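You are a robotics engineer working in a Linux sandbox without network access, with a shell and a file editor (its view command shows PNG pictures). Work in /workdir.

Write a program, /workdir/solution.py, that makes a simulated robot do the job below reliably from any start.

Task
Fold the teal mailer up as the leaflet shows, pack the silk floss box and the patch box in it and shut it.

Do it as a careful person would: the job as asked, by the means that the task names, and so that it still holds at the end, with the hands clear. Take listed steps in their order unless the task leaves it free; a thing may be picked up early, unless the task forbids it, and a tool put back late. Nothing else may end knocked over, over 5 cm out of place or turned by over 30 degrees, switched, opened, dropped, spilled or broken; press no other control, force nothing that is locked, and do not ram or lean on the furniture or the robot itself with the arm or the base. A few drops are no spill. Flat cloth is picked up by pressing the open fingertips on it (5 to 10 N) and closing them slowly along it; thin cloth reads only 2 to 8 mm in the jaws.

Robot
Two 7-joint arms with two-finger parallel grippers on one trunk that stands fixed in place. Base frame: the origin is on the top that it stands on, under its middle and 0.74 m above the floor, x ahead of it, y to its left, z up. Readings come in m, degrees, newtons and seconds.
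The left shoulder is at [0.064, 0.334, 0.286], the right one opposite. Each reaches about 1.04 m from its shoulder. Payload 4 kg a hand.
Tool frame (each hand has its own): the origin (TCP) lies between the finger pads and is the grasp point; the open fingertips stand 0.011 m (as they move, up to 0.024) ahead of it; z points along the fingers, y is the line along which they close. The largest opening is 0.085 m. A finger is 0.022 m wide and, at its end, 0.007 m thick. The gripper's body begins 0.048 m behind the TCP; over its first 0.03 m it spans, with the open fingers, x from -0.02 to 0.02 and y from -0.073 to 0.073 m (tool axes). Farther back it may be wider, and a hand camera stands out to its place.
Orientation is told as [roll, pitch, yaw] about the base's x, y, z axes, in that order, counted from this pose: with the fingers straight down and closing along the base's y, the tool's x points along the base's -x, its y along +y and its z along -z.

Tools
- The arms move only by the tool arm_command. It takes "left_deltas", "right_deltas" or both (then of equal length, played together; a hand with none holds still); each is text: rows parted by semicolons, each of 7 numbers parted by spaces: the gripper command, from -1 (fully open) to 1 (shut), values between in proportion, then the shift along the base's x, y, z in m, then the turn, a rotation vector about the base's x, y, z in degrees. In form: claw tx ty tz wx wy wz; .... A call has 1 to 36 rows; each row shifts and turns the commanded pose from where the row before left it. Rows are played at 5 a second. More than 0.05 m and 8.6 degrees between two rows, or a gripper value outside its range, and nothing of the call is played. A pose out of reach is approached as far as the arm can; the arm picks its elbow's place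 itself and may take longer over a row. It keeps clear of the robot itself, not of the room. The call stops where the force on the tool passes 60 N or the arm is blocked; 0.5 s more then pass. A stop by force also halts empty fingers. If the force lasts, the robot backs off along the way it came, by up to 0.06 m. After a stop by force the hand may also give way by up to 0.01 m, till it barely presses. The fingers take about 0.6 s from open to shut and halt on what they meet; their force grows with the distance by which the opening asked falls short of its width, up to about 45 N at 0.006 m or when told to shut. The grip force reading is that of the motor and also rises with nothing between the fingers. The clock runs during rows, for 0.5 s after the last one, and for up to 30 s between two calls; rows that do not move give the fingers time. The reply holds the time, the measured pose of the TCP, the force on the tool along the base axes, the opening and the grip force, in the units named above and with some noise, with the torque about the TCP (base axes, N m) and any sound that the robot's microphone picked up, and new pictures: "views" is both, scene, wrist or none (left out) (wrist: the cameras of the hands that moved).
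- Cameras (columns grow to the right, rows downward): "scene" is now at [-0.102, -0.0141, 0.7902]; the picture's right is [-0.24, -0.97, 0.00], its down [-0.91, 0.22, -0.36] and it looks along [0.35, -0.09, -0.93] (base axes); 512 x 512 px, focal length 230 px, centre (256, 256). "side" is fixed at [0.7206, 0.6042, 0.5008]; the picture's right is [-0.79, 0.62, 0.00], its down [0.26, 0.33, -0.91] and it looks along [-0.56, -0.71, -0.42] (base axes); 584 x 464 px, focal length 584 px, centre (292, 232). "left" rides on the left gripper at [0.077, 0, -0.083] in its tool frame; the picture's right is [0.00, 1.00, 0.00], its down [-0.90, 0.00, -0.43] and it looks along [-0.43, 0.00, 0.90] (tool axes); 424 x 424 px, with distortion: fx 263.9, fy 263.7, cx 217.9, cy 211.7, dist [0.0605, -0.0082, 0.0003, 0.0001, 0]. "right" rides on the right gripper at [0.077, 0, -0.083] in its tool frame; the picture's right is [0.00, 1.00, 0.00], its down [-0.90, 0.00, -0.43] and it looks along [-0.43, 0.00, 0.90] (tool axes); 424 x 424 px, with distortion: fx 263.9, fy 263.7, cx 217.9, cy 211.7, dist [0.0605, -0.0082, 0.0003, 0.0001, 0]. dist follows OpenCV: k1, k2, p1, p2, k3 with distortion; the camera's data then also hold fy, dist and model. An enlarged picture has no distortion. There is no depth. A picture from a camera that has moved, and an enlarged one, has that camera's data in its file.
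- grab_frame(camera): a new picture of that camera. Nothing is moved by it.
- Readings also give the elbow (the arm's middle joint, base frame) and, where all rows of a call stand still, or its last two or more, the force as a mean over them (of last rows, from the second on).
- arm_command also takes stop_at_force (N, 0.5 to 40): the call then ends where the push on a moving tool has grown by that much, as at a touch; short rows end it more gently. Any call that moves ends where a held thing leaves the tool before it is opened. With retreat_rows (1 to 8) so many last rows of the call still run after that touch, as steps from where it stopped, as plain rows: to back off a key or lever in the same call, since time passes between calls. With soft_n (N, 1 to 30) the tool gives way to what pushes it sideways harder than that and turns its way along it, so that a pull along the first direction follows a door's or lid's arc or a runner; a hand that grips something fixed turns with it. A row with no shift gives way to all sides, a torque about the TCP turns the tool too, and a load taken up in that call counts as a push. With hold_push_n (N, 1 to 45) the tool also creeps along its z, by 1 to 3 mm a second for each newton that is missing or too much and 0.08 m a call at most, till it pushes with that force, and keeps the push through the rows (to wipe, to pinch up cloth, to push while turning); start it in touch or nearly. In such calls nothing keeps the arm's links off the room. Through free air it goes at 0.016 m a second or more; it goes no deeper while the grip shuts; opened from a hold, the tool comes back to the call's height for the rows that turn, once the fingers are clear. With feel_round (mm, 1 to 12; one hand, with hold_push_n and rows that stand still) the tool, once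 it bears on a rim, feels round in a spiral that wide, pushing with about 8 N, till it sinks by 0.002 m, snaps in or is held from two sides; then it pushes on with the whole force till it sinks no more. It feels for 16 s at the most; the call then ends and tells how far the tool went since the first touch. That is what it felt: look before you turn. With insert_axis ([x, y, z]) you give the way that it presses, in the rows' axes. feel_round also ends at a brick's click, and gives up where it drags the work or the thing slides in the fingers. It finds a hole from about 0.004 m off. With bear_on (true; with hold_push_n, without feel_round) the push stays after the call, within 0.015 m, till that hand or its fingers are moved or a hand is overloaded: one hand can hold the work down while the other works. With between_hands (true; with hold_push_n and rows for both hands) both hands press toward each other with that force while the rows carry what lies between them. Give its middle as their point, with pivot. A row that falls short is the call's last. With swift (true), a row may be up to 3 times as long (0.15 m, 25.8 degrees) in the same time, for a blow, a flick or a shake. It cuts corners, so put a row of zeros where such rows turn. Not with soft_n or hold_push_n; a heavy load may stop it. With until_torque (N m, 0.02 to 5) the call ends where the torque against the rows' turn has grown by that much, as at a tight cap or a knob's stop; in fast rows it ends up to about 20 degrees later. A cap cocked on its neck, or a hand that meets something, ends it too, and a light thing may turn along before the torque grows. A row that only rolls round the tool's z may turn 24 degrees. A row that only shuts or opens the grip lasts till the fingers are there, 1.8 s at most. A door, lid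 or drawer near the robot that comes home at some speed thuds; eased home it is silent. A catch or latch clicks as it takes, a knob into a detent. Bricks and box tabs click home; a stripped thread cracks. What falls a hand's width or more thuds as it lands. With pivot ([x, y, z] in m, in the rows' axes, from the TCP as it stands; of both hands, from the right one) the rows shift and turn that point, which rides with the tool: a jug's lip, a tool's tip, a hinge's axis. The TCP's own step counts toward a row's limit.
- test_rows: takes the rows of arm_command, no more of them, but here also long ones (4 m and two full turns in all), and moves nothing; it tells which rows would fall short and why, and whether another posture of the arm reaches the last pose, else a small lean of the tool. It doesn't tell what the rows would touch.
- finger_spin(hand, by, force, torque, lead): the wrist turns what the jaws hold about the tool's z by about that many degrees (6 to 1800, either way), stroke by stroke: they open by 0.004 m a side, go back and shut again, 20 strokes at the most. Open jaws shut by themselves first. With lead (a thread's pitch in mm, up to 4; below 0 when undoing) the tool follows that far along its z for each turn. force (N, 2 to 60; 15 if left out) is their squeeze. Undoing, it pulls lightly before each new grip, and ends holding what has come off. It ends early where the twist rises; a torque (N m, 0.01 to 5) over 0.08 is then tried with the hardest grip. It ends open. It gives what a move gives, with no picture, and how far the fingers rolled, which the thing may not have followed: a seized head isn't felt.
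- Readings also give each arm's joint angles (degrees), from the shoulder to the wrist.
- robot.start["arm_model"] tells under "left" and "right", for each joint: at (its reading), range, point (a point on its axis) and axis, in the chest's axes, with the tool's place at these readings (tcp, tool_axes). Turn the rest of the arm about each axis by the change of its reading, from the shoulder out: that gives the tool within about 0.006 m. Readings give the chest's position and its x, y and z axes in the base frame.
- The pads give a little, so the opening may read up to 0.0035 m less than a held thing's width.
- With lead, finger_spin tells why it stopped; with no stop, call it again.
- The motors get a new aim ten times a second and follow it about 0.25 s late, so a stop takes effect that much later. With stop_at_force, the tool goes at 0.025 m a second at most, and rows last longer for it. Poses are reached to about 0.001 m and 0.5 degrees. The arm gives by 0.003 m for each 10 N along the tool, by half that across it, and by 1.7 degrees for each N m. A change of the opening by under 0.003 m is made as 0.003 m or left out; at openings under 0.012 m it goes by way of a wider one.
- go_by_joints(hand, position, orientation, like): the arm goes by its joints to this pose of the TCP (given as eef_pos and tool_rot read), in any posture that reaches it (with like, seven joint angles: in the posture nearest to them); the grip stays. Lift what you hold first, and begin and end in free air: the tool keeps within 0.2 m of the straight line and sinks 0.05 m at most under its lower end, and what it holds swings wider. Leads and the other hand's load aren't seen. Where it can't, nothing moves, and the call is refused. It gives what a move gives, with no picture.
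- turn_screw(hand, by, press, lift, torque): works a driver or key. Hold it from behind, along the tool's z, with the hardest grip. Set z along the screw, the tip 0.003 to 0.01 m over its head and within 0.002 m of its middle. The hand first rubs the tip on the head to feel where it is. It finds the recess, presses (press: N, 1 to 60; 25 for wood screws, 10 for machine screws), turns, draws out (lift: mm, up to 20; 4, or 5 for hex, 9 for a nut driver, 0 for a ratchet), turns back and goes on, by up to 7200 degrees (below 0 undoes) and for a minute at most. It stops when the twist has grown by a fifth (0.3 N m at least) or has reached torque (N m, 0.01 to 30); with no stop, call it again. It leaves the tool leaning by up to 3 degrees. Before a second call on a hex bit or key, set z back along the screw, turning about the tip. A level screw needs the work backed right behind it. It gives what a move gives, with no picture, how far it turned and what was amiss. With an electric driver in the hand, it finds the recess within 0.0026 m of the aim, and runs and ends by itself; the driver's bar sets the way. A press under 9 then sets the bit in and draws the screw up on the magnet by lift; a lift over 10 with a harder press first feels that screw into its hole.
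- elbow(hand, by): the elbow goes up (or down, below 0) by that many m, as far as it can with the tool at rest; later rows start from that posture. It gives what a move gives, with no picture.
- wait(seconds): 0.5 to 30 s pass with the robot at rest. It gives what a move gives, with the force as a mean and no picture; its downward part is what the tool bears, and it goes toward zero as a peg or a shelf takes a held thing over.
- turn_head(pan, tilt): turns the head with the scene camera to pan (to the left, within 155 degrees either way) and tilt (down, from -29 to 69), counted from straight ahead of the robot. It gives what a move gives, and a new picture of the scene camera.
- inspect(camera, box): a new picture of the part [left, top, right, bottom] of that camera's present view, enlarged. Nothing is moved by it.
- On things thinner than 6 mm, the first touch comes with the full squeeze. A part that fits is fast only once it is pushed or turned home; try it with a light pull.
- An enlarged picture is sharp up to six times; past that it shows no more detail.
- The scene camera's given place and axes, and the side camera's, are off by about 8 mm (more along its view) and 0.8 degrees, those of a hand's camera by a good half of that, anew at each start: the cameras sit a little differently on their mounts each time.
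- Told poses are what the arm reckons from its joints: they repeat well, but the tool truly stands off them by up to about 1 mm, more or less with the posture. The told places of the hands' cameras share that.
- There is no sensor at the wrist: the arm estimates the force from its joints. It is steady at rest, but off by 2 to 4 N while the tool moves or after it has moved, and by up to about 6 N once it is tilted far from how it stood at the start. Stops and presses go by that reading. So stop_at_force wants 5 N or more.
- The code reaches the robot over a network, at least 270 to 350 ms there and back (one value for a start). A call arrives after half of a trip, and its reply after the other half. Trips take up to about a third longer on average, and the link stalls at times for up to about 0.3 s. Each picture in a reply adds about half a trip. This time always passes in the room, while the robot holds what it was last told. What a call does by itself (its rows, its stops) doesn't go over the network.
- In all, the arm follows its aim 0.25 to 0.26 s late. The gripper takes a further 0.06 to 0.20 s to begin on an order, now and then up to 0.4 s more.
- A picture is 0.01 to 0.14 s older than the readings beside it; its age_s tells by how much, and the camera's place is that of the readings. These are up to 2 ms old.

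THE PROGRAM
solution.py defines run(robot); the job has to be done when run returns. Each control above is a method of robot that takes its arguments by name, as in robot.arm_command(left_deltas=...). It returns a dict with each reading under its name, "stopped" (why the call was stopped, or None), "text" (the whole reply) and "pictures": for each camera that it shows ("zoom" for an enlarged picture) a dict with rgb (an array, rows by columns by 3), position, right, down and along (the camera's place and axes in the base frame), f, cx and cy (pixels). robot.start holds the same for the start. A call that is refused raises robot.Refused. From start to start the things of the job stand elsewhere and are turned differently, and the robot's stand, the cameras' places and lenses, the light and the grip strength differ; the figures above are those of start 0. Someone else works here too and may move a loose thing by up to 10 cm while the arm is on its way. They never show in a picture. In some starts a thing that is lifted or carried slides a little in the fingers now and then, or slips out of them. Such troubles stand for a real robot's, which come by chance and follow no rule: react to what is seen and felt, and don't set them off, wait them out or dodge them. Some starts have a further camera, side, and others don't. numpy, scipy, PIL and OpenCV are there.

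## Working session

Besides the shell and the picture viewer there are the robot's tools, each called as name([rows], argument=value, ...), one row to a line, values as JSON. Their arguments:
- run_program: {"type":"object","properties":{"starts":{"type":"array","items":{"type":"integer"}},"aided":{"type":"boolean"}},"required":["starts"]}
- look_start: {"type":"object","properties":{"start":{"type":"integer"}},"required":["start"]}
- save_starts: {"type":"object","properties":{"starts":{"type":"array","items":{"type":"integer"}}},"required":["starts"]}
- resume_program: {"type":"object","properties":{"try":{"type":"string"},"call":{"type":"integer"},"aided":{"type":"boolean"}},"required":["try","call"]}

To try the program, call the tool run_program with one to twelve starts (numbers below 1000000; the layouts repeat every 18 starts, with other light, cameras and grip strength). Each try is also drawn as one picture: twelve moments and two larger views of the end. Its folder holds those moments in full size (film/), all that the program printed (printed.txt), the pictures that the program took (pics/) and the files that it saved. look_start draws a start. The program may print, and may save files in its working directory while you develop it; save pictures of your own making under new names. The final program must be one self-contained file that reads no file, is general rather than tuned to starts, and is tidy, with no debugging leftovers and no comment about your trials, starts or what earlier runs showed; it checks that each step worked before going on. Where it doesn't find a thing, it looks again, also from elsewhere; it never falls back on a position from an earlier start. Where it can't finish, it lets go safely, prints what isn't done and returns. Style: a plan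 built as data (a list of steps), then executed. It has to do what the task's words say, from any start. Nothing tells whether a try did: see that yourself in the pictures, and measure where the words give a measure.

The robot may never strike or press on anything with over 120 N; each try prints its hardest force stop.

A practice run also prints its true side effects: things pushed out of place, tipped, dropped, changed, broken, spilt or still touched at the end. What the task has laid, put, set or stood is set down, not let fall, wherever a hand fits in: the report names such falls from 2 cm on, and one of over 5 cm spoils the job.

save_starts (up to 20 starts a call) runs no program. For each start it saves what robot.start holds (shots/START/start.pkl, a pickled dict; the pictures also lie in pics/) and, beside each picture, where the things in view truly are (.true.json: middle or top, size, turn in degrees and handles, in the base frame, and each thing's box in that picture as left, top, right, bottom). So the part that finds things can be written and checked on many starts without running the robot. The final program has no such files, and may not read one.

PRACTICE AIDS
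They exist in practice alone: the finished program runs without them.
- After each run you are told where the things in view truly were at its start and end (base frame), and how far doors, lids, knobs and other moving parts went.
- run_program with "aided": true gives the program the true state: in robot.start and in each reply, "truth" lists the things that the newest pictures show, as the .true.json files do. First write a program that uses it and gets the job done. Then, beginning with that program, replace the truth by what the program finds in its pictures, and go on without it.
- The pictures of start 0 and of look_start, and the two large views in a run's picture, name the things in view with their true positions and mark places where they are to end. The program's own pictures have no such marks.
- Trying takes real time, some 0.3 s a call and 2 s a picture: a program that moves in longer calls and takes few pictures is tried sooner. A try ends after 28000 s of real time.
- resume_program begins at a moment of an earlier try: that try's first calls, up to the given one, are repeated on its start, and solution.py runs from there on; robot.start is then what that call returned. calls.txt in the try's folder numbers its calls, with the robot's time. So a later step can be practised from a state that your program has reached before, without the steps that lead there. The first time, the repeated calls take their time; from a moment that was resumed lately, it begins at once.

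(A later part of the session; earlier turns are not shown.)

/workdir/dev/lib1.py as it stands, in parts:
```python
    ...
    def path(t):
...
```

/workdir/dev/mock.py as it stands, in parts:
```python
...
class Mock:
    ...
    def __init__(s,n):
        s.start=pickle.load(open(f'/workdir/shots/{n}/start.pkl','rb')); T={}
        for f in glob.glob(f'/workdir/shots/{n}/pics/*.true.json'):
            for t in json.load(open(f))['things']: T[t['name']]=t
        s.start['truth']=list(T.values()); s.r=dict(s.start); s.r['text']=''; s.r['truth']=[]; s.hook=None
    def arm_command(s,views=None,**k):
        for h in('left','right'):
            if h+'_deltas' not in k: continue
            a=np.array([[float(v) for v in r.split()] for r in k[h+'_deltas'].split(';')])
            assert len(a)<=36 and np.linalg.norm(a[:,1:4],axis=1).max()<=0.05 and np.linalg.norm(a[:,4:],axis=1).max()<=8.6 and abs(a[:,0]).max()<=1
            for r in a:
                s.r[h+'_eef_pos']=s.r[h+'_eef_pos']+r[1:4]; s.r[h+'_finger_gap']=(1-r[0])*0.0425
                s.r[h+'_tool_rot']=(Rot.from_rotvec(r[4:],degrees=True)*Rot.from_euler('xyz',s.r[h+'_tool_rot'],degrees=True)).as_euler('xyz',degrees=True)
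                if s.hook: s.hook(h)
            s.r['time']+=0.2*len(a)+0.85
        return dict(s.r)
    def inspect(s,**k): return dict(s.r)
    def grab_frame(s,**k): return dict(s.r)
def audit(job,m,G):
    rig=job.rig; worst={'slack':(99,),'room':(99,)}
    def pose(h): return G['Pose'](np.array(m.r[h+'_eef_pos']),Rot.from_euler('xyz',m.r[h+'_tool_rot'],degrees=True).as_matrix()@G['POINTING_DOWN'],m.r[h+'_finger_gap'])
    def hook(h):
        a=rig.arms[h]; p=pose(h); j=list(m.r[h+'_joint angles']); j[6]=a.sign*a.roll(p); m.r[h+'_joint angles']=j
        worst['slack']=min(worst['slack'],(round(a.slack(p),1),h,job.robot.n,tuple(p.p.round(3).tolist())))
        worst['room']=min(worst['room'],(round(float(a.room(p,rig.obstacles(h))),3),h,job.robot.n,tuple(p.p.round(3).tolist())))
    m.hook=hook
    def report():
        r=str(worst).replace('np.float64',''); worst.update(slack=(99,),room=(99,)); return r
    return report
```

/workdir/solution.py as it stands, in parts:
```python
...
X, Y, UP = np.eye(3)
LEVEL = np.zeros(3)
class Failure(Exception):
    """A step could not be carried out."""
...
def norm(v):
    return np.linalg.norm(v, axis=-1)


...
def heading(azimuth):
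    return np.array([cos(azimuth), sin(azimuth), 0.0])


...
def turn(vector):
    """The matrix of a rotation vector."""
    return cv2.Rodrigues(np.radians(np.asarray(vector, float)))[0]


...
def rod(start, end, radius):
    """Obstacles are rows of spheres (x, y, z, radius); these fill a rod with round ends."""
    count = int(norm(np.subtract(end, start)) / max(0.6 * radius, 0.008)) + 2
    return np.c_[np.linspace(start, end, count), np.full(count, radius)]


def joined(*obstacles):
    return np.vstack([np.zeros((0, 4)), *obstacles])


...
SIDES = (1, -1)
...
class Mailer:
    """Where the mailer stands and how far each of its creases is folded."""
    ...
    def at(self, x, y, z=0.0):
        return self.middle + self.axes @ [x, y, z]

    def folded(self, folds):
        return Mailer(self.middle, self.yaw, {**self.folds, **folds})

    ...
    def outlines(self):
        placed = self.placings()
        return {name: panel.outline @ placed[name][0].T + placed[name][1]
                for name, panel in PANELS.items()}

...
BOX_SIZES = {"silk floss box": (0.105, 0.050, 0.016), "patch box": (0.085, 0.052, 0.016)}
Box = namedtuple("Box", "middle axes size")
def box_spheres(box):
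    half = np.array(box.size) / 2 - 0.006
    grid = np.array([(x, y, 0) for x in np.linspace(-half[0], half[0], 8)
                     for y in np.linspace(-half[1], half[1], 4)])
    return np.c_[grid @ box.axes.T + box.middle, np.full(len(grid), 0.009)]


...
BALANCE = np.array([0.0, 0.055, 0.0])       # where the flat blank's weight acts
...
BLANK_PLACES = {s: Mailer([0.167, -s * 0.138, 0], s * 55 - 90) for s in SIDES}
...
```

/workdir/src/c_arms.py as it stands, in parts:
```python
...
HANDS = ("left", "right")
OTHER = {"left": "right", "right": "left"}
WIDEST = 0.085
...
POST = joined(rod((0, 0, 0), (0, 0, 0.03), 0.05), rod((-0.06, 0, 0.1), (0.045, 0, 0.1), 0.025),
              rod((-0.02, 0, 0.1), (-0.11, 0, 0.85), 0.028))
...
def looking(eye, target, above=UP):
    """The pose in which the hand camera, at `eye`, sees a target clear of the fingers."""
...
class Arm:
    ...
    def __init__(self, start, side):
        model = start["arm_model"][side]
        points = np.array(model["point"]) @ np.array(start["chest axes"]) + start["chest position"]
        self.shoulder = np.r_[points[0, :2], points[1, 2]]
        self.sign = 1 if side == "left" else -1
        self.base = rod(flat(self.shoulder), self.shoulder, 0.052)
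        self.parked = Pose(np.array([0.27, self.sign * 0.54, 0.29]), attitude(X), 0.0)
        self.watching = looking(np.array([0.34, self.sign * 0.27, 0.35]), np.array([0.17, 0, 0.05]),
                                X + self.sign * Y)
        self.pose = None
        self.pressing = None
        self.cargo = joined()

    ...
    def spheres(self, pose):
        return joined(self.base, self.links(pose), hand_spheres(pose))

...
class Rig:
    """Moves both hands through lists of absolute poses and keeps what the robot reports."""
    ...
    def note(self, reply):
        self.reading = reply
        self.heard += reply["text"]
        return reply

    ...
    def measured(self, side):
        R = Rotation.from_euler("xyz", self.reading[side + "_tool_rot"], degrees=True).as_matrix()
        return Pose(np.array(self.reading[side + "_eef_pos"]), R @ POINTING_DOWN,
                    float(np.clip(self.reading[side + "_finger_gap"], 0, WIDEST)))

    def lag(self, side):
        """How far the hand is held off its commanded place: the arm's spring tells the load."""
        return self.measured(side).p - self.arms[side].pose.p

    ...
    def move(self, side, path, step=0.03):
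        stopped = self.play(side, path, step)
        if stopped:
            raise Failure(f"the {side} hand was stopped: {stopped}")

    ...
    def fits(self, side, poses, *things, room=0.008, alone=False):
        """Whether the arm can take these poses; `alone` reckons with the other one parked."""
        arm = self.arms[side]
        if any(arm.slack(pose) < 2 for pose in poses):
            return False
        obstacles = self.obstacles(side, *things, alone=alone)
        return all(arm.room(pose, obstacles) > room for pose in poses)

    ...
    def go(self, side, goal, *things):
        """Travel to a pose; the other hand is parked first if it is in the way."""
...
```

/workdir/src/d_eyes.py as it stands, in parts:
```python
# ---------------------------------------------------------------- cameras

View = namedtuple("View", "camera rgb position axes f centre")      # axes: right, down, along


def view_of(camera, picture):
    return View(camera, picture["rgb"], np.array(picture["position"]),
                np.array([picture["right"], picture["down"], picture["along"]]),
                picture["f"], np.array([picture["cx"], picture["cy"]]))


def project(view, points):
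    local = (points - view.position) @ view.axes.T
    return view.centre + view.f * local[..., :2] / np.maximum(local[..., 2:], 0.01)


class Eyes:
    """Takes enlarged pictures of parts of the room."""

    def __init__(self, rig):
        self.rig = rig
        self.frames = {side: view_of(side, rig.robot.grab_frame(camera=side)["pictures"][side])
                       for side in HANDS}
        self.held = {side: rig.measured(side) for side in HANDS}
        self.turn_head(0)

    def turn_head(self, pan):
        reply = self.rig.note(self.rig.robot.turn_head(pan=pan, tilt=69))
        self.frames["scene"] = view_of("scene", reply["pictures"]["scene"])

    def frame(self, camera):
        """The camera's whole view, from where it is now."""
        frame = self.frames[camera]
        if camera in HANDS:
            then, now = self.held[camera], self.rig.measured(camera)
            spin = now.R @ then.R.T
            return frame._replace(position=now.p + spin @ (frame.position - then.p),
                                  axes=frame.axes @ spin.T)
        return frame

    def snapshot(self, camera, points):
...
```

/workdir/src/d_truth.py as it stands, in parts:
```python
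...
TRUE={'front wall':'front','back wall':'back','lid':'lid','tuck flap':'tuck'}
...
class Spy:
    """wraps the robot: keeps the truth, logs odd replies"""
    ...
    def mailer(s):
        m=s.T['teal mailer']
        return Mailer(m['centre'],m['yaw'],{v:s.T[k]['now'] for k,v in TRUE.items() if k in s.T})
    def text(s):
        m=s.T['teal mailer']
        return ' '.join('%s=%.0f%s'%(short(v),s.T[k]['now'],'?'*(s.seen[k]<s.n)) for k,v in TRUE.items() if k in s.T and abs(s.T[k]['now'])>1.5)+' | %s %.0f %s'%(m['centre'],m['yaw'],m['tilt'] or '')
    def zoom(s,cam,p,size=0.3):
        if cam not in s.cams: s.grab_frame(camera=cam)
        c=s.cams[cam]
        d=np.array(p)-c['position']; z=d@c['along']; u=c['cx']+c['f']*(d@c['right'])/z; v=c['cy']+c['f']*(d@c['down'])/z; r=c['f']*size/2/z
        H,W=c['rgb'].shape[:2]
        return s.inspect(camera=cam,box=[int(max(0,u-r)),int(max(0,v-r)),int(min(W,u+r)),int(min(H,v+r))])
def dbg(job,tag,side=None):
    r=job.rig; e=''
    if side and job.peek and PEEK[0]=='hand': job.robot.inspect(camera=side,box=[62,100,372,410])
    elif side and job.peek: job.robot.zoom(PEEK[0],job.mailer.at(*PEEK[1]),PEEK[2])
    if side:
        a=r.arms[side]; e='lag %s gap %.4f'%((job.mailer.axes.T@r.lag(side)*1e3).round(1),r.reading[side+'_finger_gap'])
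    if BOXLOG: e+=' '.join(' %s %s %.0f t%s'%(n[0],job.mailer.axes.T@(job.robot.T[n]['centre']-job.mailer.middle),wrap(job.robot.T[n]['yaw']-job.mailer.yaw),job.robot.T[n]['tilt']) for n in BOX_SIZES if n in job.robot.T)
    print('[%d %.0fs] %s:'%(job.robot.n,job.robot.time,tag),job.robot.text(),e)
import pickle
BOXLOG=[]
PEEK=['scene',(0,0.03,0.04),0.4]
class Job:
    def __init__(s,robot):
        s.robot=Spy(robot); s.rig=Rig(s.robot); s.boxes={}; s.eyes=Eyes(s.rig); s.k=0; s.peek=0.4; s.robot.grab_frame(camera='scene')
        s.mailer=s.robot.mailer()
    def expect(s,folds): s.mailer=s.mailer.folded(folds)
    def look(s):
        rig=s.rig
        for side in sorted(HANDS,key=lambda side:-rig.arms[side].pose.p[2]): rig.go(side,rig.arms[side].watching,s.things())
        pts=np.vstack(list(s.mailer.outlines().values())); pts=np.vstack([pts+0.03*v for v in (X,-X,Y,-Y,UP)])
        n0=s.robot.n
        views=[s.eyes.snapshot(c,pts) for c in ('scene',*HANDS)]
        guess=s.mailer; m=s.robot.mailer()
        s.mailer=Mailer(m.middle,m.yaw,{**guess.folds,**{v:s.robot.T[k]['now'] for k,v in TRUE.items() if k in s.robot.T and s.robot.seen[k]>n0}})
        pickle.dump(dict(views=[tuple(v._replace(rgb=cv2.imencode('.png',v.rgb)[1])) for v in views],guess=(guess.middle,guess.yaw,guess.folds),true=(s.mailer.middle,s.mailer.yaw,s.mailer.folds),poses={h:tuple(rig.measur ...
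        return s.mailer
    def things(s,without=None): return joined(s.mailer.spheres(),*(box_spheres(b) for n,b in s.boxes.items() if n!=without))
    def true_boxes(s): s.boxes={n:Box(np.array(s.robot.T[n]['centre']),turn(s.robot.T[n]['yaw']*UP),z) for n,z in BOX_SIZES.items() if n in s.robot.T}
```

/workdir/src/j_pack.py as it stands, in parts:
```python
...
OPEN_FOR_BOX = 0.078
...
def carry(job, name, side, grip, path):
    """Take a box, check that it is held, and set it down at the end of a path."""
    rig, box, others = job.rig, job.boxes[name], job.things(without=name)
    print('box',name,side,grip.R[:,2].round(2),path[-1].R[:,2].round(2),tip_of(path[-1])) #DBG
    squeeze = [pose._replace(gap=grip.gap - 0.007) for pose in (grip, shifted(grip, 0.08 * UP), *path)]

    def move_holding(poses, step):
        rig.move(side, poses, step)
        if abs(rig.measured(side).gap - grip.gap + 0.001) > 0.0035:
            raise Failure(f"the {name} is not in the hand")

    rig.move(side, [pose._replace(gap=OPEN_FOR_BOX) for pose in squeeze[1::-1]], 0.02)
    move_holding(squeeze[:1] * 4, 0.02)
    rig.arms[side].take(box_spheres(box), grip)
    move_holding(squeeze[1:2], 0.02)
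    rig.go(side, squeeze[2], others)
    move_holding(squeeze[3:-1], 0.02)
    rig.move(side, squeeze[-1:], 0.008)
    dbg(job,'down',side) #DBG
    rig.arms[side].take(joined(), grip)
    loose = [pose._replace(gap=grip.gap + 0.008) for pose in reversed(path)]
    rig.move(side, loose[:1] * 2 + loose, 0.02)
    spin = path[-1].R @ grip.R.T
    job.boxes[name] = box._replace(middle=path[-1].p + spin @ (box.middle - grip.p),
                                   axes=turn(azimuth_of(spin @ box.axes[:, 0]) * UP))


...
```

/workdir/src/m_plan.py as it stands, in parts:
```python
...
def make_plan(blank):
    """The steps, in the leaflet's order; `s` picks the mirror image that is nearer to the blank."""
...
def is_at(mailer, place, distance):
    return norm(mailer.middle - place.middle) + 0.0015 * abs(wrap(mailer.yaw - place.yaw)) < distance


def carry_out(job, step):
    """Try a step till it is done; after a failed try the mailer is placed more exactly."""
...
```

```bash
cd /workdir && python3 - <<'E'
open('src/d_eyes.py','w').write('''# ---------------------------------------------------------------- cameras

# axes: right, down, along; robot: spheres round those of its parts that may hide something
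View = namedtuple("View", "camera rgb position axes f centre robot")


def view_of(camera, picture, robot=None):
    return View(camera, picture["rgb"], np.array(picture["position"]),
                np.array([picture["right"], picture["down"], picture["along"]]),
                picture["f"], np.array([picture["cx"], picture["cy"]]), robot)


def project(view, points):
    local = (points - view.position) @ view.axes.T
    return view.centre + view.f * local[..., :2] / np.maximum(local[..., 2:], 0.01)


def corrected(view, error):
    """A view whose camera sits off its told place by a shift and a turn in its own axes."""
    return view._replace(position=view.position + error[:3] @ view.axes,
                         axes=turn(error[3:]) @ view.axes)


class Eyes:
    """Takes undistorted pictures of parts of the room, with the cameras' errors taken out."""

    def __init__(self, rig):
        self.rig = rig
        self.errors = {camera: np.zeros(6) for camera in CAMERAS}
        self.frames = {side: view_of(side, rig.robot.grab_frame(camera=side)["pictures"][side])
                       for side in HANDS}
        self.held = {side: rig.measured(side) for side in HANDS}
        self.turn_head(0)

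    def turn_head(self, pan):
        reply = self.rig.note(self.rig.robot.turn_head(pan=pan, tilt=69))
        self.frames["scene"] = view_of("scene", reply["pictures"]["scene"])

    def frame(self, camera):
        """The camera's whole view, from where it is now."""
        frame = self.frames[camera]
        if camera in HANDS:
            then, now = self.held[camera], self.rig.measured(camera)
            spin = now.R @ then.R.T
            return frame._replace(position=now.p + spin @ (frame.position - then.p),
                                  axes=frame.axes @ spin.T)
        return frame

    def snapshot(self, camera, points=None):
        """A picture of all the camera's view, or of the part that holds these points."""
        rig, frame = self.rig, self.frame(camera)
        size = len(frame.rgb)
        pixels = np.array([[0, 0], [size, size]]) if points is None else project(frame, points)
        low, high = np.clip([pixels.min(0), pixels.max(0)], 0, size)
        span = int(np.clip(max(high - low), size / 5, size))
        corner = np.clip((low + high - span) / 2, 0, size - span).astype(int).tolist()
        reply = rig.robot.inspect(camera=camera, box=corner + [v + span for v in corner])
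        robot = joined(POST, *(arm.spheres(rig.measured(side)) for side, arm in rig.arms.items()))
        return corrected(view_of(camera, reply["pictures"]["zoom"], robot), self.errors[camera])


''')
p='src/c_arms.py'; s=open(p).read()
s=s.replace('OTHER = {','CAMERAS = ("scene", *HANDS)\nOTHER = {')
open(p,'w').write(s)
open('src/l_job.py','w').write('''# ---------------------------------------------------------------- keeping track of the work

class Job:
    """The robot, and what it knows of the mailer and the boxes."""

    def __init__(self, robot):
        self.rig = Rig(robot)
        self.eyes = Eyes(self.rig)
        self.mailer, self.boxes = None, {}
        self.unsure = set()         # boxes that were handled since they were last seen

    def things(self, without=None):
        return joined(*([self.mailer.spheres()] if self.mailer else []),
                      *(box_spheres(box) for name, box in self.boxes.items() if name != without))

    def expect(self, folds):
        self.mailer = self.mailer.folded(folds)

    def send_hands(self, where):
        for side in sorted(HANDS, key=lambda side: -self.rig.arms[side].pose.p[2]):
            self.rig.go(side, getattr(self.rig.arms[side], where), self.things())

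    def mailer_views(self, cameras=CAMERAS, margin=0.03):
        corners = np.vstack(list(self.mailer.outlines().values()))
        around = np.vstack([corners + margin * way for way in (X, -X, Y, -Y, UP)])
        return [self.eyes.snapshot(camera, around) for camera in cameras]

    def survey(self):
        """Find the blank and the boxes, and learn from the blank how the cameras truly sit."""
        rig = self.rig
        self.send_hands("parked")
        overviews = [self.eyes.snapshot(camera) for camera in CAMERAS]
        self.mailer = find_blank(overviews)
        views, target = [], self.mailer.at(*BALANCE)
        for side, arm in rig.arms.items():
            for x, y, z, roll in ((0.30, -0.12, 0.34, -110), (0.24, 0.04, 0.38, 110)):
                eye = np.array([x, 0.7 * target[1] + arm.sign * y, z])
                poses = (looking(eye, target, heading(arm.sign * (45 + share * roll)))
                         for share in (1, 0.8, 0.6, 0.4))
                pose = next((pose for pose in poses if rig.fits(side, [pose], room=0.03, alone=True)), None)
                if pose:
                    rig.go(side, pose, self.things())
                    views += self.mailer_views([side])
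            rig.go(side, arm.watching, self.things())
        self.mailer, self.eyes.errors = calibrate(views + self.mailer_views(), self.mailer)
        overviews = [corrected(view, self.eyes.errors[view.camera]) for view in overviews]
        for name in BOX_SIZES:
            self.find_box(name, overviews)

    def look(self):
        self.send_hands("watching")
        views = self.mailer_views()
        self.mailer = track_mailer(views, self.mailer)
        for name in sorted(self.unsure):
            self.find_box(name, views)

    def confirm_mailer(self):
        """Just before it is touched, see that the mailer still is where the hands expect it."""
        if has_moved(self.mailer_views(), self.mailer):
            raise Failure("the mailer has been moved")

    def search_views(self):
        """Ever more pictures of the table, from ever more places."""
        yield [self.eyes.snapshot(camera) for camera in CAMERAS]
        for where in ("parked", "watching"):
            self.send_hands(where)
            yield [self.eyes.snapshot(camera) for camera in CAMERAS]

    def find_box(self, name, views):
        for views in itertools.chain([views], self.search_views()):
            box = spot_box(name, views, self.mailer, self.boxes)
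            if box:
                self.boxes[name] = box
                self.unsure.discard(name)
                return
        raise Failure(f"the {name} is nowhere to be seen")

    def look_closely(self, name, side):
        self.unsure.add(name)
        self.find_box(name, [self.eyes.snapshot(side)])


''')
p='src/j_pack.py'; s=open(p).read()
s=s.replace('''    rig.move(side, [pose._replace(gap=OPEN_FOR_BOX) for pose in squeeze''','''    job.unsure.add(name)
    rig.move(side, [pose._replace(gap=OPEN_FOR_BOX) for pose in squeeze''')
open(p,'w').write(s)
p='src/d_truth.py'; s=open(p).read()
s=s[:s.index('def dbg(')]
open('dev/spy.py','w').write(s+'''def dbg(job,tag,side=None):
    r=job.rig; e=''
    if side and PEEK[0]=='hand': job.robot.inspect(camera=side,box=[62,100,372,410])
    elif side and PEEK[0]: job.robot.zoom(PEEK[0],job.mailer.at(*PEEK[1]),PEEK[2])
    if side: e='lag %s gap %.4f'%((job.mailer.axes.T@r.lag(side)*1e3).round(1),r.reading[side+'_finger_gap'])
    print('[%d %.0fs] %s:'%(job.robot.n,job.robot.time,tag),job.robot.text() if job.robot.T else '',e)
PEEK=[None,(0,0.03,0.04),0.4]
import pickle,time
SPY=[None]; COUNT=[0]; USE=['truth']; RANGE=[None,None,None,None]
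def dump(kind,views,**k):
    pickle.dump(dict(kind=kind,views=[tuple(v._replace(rgb=cv2.imencode('.png',v.rgb)[1])) for v in views],T=dict(SPY[0].T),seen={n:SPY[0].n-v for n,v in SPY[0].seen.items()},n=SPY[0].n,**k),open('d%03d_%s.pkl'%(COUNT[0],kind),'wb')); COUNT[0]+=1
def raw(m): return (m.middle,m.yaw,m.folds)
def true_mailer(guess=None,age=4):
    s=SPY[0]; m=s.mailer()
    return Mailer(m.middle,m.yaw,{**(guess.folds if guess else {}),**{v:s.T[k]['now'] for k,v in TRUE.items() if k in s.T and s.seen[k]>s.n-age}})
def true_box(n,age=4):
    s=SPY[0]
    return Box(np.array(s.T[n]['centre']),turn(s.T[n]['yaw']*UP),BOX_SIZES[n]) if n in s.T and s.seen[n]>s.n-age else None
def find_blank(views): dump('find',views); return true_mailer()
def calibrate(views,m): dump('cal',views,guess=raw(m)); return true_mailer(),{c:np.zeros(6) for c in CAMERAS}
def track_mailer(views,m): dump('track',views,guess=raw(m)); return true_mailer(m)
def has_moved(views,m):
    dump('confirm',views,guess=raw(m)); t=true_mailer(m)
    if not is_at(t,m,0.008): print('MOVED',t.middle,t.yaw,m.middle,m.yaw); return True
def spot_box(name,views,m,boxes):
    dump('box',views,name=name,guess=raw(m),boxes={k:tuple(v) for k,v in boxes.items()}); b=true_box(name,4 if name in boxes else 99)
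    if b and name in boxes and norm(b.middle-boxes[name].middle)>0.006: print('BOX',name,'expected',boxes[name].middle,'is',b.middle,SPY[0].T[name]['tilt'])
    return b
_Job=Job
class Job(_Job):
    def __init__(s,robot):
        s.robot=SPY[0]=Spy(robot); _Job.__init__(s,s.robot)
    def survey(s):
        if RANGE[0] is None: _Job.survey(s); return dbg(s,'surveyed')
        s.mailer=true_mailer(Mailer(LEVEL,0,RANGE[3]),99); s.look()
        s.boxes={n:true_box(n,999) for n in BOX_SIZES if true_box(n,999)}
def choose(job,plan):
    if RANGE[2]: plan=make_plan(BLANK_PLACES[RANGE[2]])
    return plan[RANGE[0]:RANGE[1]]
BOXED={'back':90,'tuck':25,'front':90,**{(e,s):90 for e in('front ear','back ear','outer','top','inner') for s in SIDES}}
LEANED={**BOXED,'lid':-38,'tuck':58,('wing',1):100,('wing',-1):100}
''')
E
git init -q . 2>/dev/null; mv src/d_truth.py old/; mv dev/steps.py old/
cat > mk.sh <<'E'
(cat src/*.py dev/spy.py; echo; echo "$1") > solution.py
E
cat > dev/dry.py <<'E'
import sys,time; sys.path.insert(0,'.'); sys.path.insert(0,'dev')
import solution as S, builtins
from solution import *
print=S.print=builtins.print
from mock import Mock,audit
Mock.wait=lambda s,seconds: dict(s.r)
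class Dry(S._Job):
    def __init__(s,n,mailer=None):
        s.m=Mock(n); s.robot=S.SPY[0]=Spy(s.m); s.rig=Rig(s.robot); s.unsure=set(); s.mailer=mailer or s.robot.mailer(); s.report=audit(s,s.m,vars(S))
        s.boxes={n:true_box(n,99) for n in BOX_SIZES if true_box(n,99)}
    def look(s): s.send_hands('watching')
    def confirm_mailer(s): pass
    def look_closely(s,name,side): s.m.width=s.boxes[name].size[1]-0.001
S.dbg=lambda *a:None
def dry(n=9,first=None,last=None,s=None,mailer=None,setup=None):
    job=Dry(n,mailer)
    if setup: setup(job)
    job.look()
    for step in make_plan(BLANK_PLACES[s] if s else job.mailer)[first:last]:
        t=time.time(); carry_out(job,step); job.m.width=0; print('   %.1fs'%(time.time()-t),job.report())
    return job
E
sed -i "s/s.r\[h+'_finger_gap'\]=(1-r\[0\])\*0.0425/s.r[h+'_finger_gap']=(1-r[0])*0.0425 if not (0.008>getattr(s,'width',0)-(1-r[0])*0.0425>0) else s.width/" dev/mock.py
sed -i "s/s.start\['truth'\]=list/s.Refused=Mock.Refused; s.start['truth']=list/" dev/mock.py
cat > dev/w.py <<'E'
from dry import *
def wall(job):
    feet=[(0.295,-0.41),(0.385,-0.17),(0.39,0),(0.385,0.17),(0.295,0.41)]
    job.rig.furniture=joined(*(rod((a[0]+0.38*z+0.02,a[1],z),(b[0]+0.38*z+0.02,b[1],z),0.02) for a,b in zip(feet,feet[1:]) for z in np.arange(0.01,0.27,0.03)))
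dry(int(sys.argv[1]),setup=wall if len(sys.argv)>2 else None)
E
sh mk.sh ""; time python3 dev/w.py 9 w 2>&1 | sed "s/'slack'://; s/'room'://; s/[()']//g" | cut -c1-170
```

```text
== clear the silk floss box out of the way 2
box silk floss box left [-0.09 -0.19 -0.98] [-0.09 -0.19 -0.98] [0.1689 0.5382 0.0078]
   2.0s { 9.3, left, 7, 0.23, -0.283, 0.164,  -0.001, left, 9, 0.171, 0.542, 0.028}
   0.0s { 99,,  99,}
== slide the blank within reach of both hands 13
PUSH left True 0.0 0.055 -0.966 0.259 0.091 0.0 0.0 0.107 0.148 -175.0 0.156 0.139 -175
== slide the blank within reach of both hands 19
PUSH left False 0.067 0.215 -0.933 0.36 0.12 18.0 0.0 0.1562403876506104 0.13931759111665346 -175.0 0.173 0.132 -149
== slide the blank within reach of both hands 25
PUSH left False -0.1 0.178 -0.42 -0.907 0.015 0.0 -18.0 0.17342709277742024 0.13166014428912642 -148.92132347813268 0.166 0.137 -146
== slide the blank within reach of both hands 33
PUSH left False -0.183 0.0424 0.147 -0.989 0.015 -13.0 -13.0 0.16636818710810453 0.13708143895074082 -145.91791362604178 0.16 0.138 -143
== slide the blank within reach of both hands 41
PUSH right False -0.183 -0.0424 -0.341 0.94 0.015 0.0 0.0 0.1599435713342982 0.13819116993333902 -142.72843615362606 0.165 0.136 -146
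== slide the blank within reach of both hands 48
PUSH left False -0.183 0.0424 -0.058 -0.998 0.015 -13.0 -13.0 0.16490947960537047 0.1362404999243586 -145.73861734583346 0.161 0.139 -143
== slide the blank within reach of both hands 56
PUSH right False -0.183 -0.0424 -0.218 0.976 0.015 0.0 0.0 0.1608814715506874 0.13929781167639876 -142.56487942387966 0.165 0.136 -145
== slide the blank within reach of both hands 63
PUSH right False -0.03 0.2455 -0.776 -0.631 0.015 0.0 0.0 0.16487060417491578 0.13566940347543224 -145.49538937437902 0.16 0.142 -143
== slide the blank within reach of both hands 69
PUSH right False -0.16 -0.0434 -0.204 0.979 0.015 0.0 0.0 0.1601652314538802 0.14219880199560503 -142.7830505564332 0.165 0.138 -146
== slide the blank within reach of both hands 76
PUSH left False -0.183 0.0424 -0.058 -0.998 0.015 -13.0 -13.0 0.16452365885051584 0.13750726994674456 -145.76620428072778 0.16 0.141 -143
== slide the blank within reach of both hands 84
PUSH right False -0.183 -0.0424 -0.218 0.976 0.015 0.0 0.0 0.16049712330583255 0.14056652076110365 -142.59246635877398 0.164 0.137 -146
== slide the blank within reach of both hands 91
PUSH left False -0.183 0.0424 -0.058 -0.998 0.015 -13.0 -13.0 0.16448450845143525 0.1369361922818678 -145.52297630927333 0.16 0.14 -142
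== slide the blank within reach of both hands 99
PUSH right False -0.183 -0.0424 -0.218 0.976 0.015 0.0 0.0 0.16044502231289243 0.1399783224194975 -142.34923838731953 0.164 0.136 -145
== slide the blank within reach of both hands 106
PUSH left False -0.183 0.0424 -0.058 -0.998 0.015 -13.0 -13.0 0.1644477826961589 0.13636495356471995 -145.2797483378189 0.16 0.139 -142
== slide the blank within reach of both hands 114
PUSH right False -0.183 -0.0424 -0.218 0.976 0.015 0.0 0.0 0.1603954187597103 0.13938990820311137 -142.1060104158651 0.164 0.136 -145
== slide the blank within reach of both hands 121
PUSH left True 0.0 0.055 -0.5 -0.866 0.027 0.0 0.0 0.16441348224652502 0.13579356408964693 -145.03652036636444 0.163 0.151 -145
== slide the blank within reach of both hands 125
PUSH left True 0.0 0.055 0.5 0.866 0.027 0.0 0.0 0.1631156709972657 0.15073731482235442 -145.03652036636444 0.164 0.136 -145
== slide the blank within reach of both hands 129
PUSH left True 0.0 0.055 -0.5 -0.866 0.027 0.0 0.0 0.16441348224652502 0.13579356408964693 -145.03652036636444 0.163 0.151 -145
== slide the blank within reach of both hands 133
PUSH left True 0.0 0.055 0.5 0.866 0.027 0.0 0.0 0.1631156709972657 0.15073731482235442 -145.03652036636444 0.164 0.136 -145
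== slide the blank within reach of both hands 137
PUSH left True 0.0 0.055 -0.5 -0.866 0.027 0.0 0.0 0.16441348224652502 0.13579356408964693 -145.03652036636444 0.163 0.151 -145
== slide the blank within reach of both hands 141
PUSH left True 0.0 0.055 0.5 0.866 0.027 0.0 0.0 0.1631156709972657 0.15073731482235442 -145.03652036636444 0.164 0.136 -145
== slide the blank within reach of both hands 145
PUSH left True 0.0 0.055 -0.5 -0.866 0.027 0.0 0.0 0.16441348224652502 0.13579356408964693 -145.03652036636444 0.163 0.151 -145
== slide the blank within reach of both hands 149
PUSH left True 0.0 0.055 0.5 0.866 0.027 0.0 0.0 0.1631156709972657 0.15073731482235442 -145.03652036636444 0.164 0.136 -145
== slide the blank within reach of both hands 153
PUSH left True 0.0 0.055 -0.5 -0.866 0.027 0.0 0.0 0.16441348224652502 0.13579356408964693 -145.03652036636444 0.163 0.151 -145
Traceback most recent call last:
  File "/workdir/dev/w.py", line 5, in <module>
    dryintsys.argv[1],setup=wall if lensys.argv>2 else None
    ~~~^^^^^^^^^^^^^^^^^^^^^^^^^^^^^^^^^^^^^^^^^^^^^^^^^^^^^^^^^^
  File "/workdir/dev/dry.py", line 20, in dry
    t=time.time; carry_outjob,step; job.m.width=0; print   %.1fs%time.time-t,job.report
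                   ~~~~~~~~~^^^^^^^^^^
  File "/workdir/solution.py", line 1673, in carry_out
    raise Failuref"it did not work in {step.tries} tries"
solution.Failure: it did not work in 24 tries
real	0m49.693s
user	0m45.222s
sys	0m2.677s
```

```bash
cd /workdir && ls && wc -l src/*.py && cat mk.sh && cat src/a_head.py src/b_model.py
```

```text
dev
last.sh
lg.sh
log.txt
mk.sh
mkx.sh
old
pics
runs
shots
show.py
solution.py
src
start0
v
   92 src/a_head.py
  127 src/b_model.py
  364 src/c_arms.py
   61 src/d_eyes.py
  128 src/e_push.py
  151 src/e_skill.py
   74 src/e_wall.py
   78 src/f_carry.py
   73 src/g_front.py
   92 src/h_side.py
   73 src/i_lid.py
  157 src/j_pack.py
   47 src/k_shut.py
   82 src/l_job.py
   89 src/m_plan.py
 1688 total
(cat src/*.py dev/spy.py; echo; echo "$1") > solution.py
"""Fold the teal mailer as its leaflet shows, pack the two boxes in it and shut it.

Lengths are in metres and angles in degrees.  The mailer's own frame has its origin on the
table under the middle of its floor, x along its length and y from the front wall to the lid.
"""
import itertools
import re
from collections import namedtuple
from contextlib import contextmanager
from functools import partial

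import cv2
import numpy as np
from scipy.optimize import least_squares
from scipy.spatial.distance import cdist
from scipy.spatial.transform import Rotation

# ---------------------------------------------------------------- geometry

X, Y, UP = np.eye(3)
LEVEL = np.zeros(3)


class Failure(Exception):
    """A step could not be carried out."""


def sin(angle):
    return np.sin(np.radians(angle))


def cos(angle):
    return np.cos(np.radians(angle))


def wrap(angle):
    return (angle + 180) % 360 - 180


def norm(v):
    return np.linalg.norm(v, axis=-1)


def unit(v):
    return np.asarray(v, float) / max(norm(v), 1e-12)


def cross(a, b):
    return np.array([a[1] * b[2] - a[2] * b[1], a[2] * b[0] - a[0] * b[2],
                     a[0] * b[1] - a[1] * b[0]])


def flat(v):
    return np.asarray(v, float) * [1, 1, 0]


def heading(azimuth):
    return np.array([cos(azimuth), sin(azimuth), 0.0])


def azimuth_of(v):
    return np.degrees(np.arctan2(v[1], v[0]))


def turn(vector):
    """The matrix of a rotation vector."""
    return cv2.Rodrigues(np.radians(np.asarray(vector, float)))[0]


def turn_between(start, end):
    return Rotation.from_matrix(end @ start.T).as_rotvec(degrees=True)


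def rod(start, end, radius):
    """Obstacles are rows of spheres (x, y, z, radius); these fill a rod with round ends."""
    count = int(norm(np.subtract(end, start)) / max(0.6 * radius, 0.008)) + 2
    return np.c_[np.linspace(start, end, count), np.full(count, radius)]


def joined(*obstacles):
    return np.vstack([np.zeros((0, 4)), *obstacles])


def placed_spheres(spheres, R, t):
    return np.c_[spheres[:, :3] @ R.T + t, spheres[:, 3]]


def clearance(some, others):
    gaps = cdist(some[:, :3], others[:, :3]) - some[:, 3:] - others[:, 3]
    return gaps.min(initial=1.0)


# ---------------------------------------------------------------- the mailer

CARD = 0.003                    # thickness
HALF_LENGTH, HALF_WIDTH = 0.0833, 0.0475        # of the floor, from crease to crease
WALL = 0.0568                   # height of a wall
EAR_X, EAR = 0.080, 0.0427      # where an ear's crease is, and its length
TOP, INNER = 0.0068, 0.0538     # the strip on top of a side wall, and the inner wall
LID, TUCK = 0.0912, 0.050
WING_X, WING = 0.0723, 0.047
LID_Y = HALF_WIDTH + WALL       # where the lid begins in the flat blank
TUCK_END = LID_Y + LID + TUCK
INNER_X = HALF_LENGTH + WALL + TOP
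RIM_X, RIM_Z = HALF_LENGTH - TOP / 2, WALL + CARD       # the top of a finished side wall
SIDES = (1, -1)

Panel = namedtuple("Panel", "parent crease outward outline")


def both_halves(half):
    return half + [(-x, y) for x, y in reversed(half)]


def cut_blank():
    """The panels as they lie in the flat blank, each after the one that it hangs on."""
    a, b = HALF_LENGTH, HALF_WIDTH
    top_x, inner_x, end_x = a + WALL, a + WALL + TOP, a + WALL + TOP + INNER
    tuck_y, end_y = LID_Y + LID, LID_Y + LID + TUCK
    ear = [(EAR_X, 0.0505), (0.119, 0.0505), (0.1227, 0.054), (0.1227, 0.0862),
           (0.098, 0.1005), (EAR_X, 0.1018)]
    wing = [(WING_X, 0.107), (0.0775, 0.1072), (0.088, 0.1115), (0.100, 0.121),
            (0.1105, 0.1325), (0.1193, 0.1455), (0.1193, 0.1715), (WING_X, 0.188)]
    panels = {
        "floor": (None, (0, 0), Y, both_halves([(a, -b), (a, b)])),
        "front": ("floor", (0, -b), -Y, both_halves(
            [(EAR_X, -b), (EAR_X, -0.1035), (0.0103, -0.1035), (0.0085, -0.0975),
             (0.004, -0.094)])),
        "back": ("floor", (0, b), Y, both_halves([(EAR_X, b), (EAR_X, LID_Y)])),
        "lid": ("back", (0, LID_Y), Y, both_halves([(WING_X, LID_Y), (WING_X, tuck_y)])),
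        "tuck": ("lid", (0, tuck_y), Y, both_halves(
            [(0.067, tuck_y), (0.067, 0.2255), (0.0655, 0.2332), (0.0611, 0.2396),
             (0.0547, 0.244), (0.047, end_y)]))}
    for s in SIDES:
        for name, parent, x, outline in (
                ("front ear", "front", EAR_X, [(x, -y) for x, y in ear]),
                ("back ear", "back", EAR_X, ear),
                ("wing", "lid", WING_X, wing),
                ("outer", "floor", a,
                 [(a, -0.0487), (top_x, -0.0487), (top_x, 0.0487), (a, 0.0487)]),
                ("top", ("outer", s), top_x,
                 [(top_x, -0.0445), (inner_x, -0.0445), (inner_x, 0.0445), (top_x, 0.0445)]),
                ("inner", ("top", s), inner_x,
                 [(inner_x, -0.044), (end_x, -0.0417), (end_x, 0.0417), (inner_x, 0.044)])):
            panels[name, s] = (parent, (s * x, 0), s * X, [(s * u, v) for u, v in outline])
    return {name: Panel(parent, np.r_[crease, CARD / 2], outward,
                        np.array([(u, v, CARD / 2) for u, v in outline]))
            for name, (parent, crease, outward, outline) in panels.items()}


def fill(outline):
    """Small spheres along an outline and over the area inside it."""
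    rim = joined(*(rod(a, b, 0.002) for a, b in zip(outline, np.roll(outline, -1, 0))))
    contour = np.float32(outline[:, :2] * 1000)
    grid = itertools.product(*(np.arange(v.min() + 0.007, v.max(), 0.012) for v in outline.T[:2]))
    return joined(rim, *([x, y, CARD / 2, 0.002] for x, y in grid
                         if cv2.pointPolygonTest(contour, (x * 1000, y * 1000), True) > 3))


PANELS = cut_blank()
PANEL_SPHERES = {name: fill(panel.outline) for name, panel in PANELS.items()}


class Mailer:
    """Where the mailer stands and how far each of its creases is folded."""

    def __init__(self, middle, yaw, folds=None):
        self.middle, self.yaw = flat(middle), wrap(yaw)
        self.folds = {**dict.fromkeys(PANELS, 0.0), **(folds or {})}
        self.axes = turn(yaw * UP)
        self.x, self.y = self.axes.T[:2]

    def at(self, x, y, z=0.0):
        return self.middle + self.axes @ [x, y, z]

    def folded(self, folds):
        return Mailer(self.middle, self.yaw, {**self.folds, **folds})

    def moved(self, middle, yaw):
        return Mailer(middle, yaw, self.folds)

    def placings(self):
        """Per panel, the turn and shift that take it from the flat blank to the base frame."""
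        placed = {None: (self.axes, self.middle)}
        for name, panel in PANELS.items():
            R, t = placed[panel.parent]
            fold = turn(cross(panel.outward, UP) * self.folds[name])
            placed[name] = (R @ fold, t + R @ (panel.crease - fold @ panel.crease))
        return placed

    def on(self, name, x, y, lift=0.0):
        """Where a point of the flat blank is now; lift is toward the panel's inner face."""
        R, t = self.placings()[name]
        return R @ [x, y, CARD / 2 + lift] + t

    def outlines(self):
        placed = self.placings()
        return {name: panel.outline @ placed[name][0].T + placed[name][1]
                for name, panel in PANELS.items()}

    def spheres(self, names=PANELS):
        """The raised parts of these panels, as obstacles."""
        placed = self.placings()
        cloud = joined(*(placed_spheres(PANEL_SPHERES[name], *placed[name]) for name in names))
        return cloud[cloud[:, 2] > 0.007]



BOX_SIZES = {"silk floss box": (0.105, 0.050, 0.016), "patch box": (0.085, 0.052, 0.016)}
Box = namedtuple("Box", "middle axes size")


def box_spheres(box):
    half = np.array(box.size) / 2 - 0.006
    grid = np.array([(x, y, 0) for x in np.linspace(-half[0], half[0], 8)
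                     for y in np.linspace(-half[1], half[1], 4)])
    return np.c_[grid @ box.axes.T + box.middle, np.full(len(grid), 0.009)]
```

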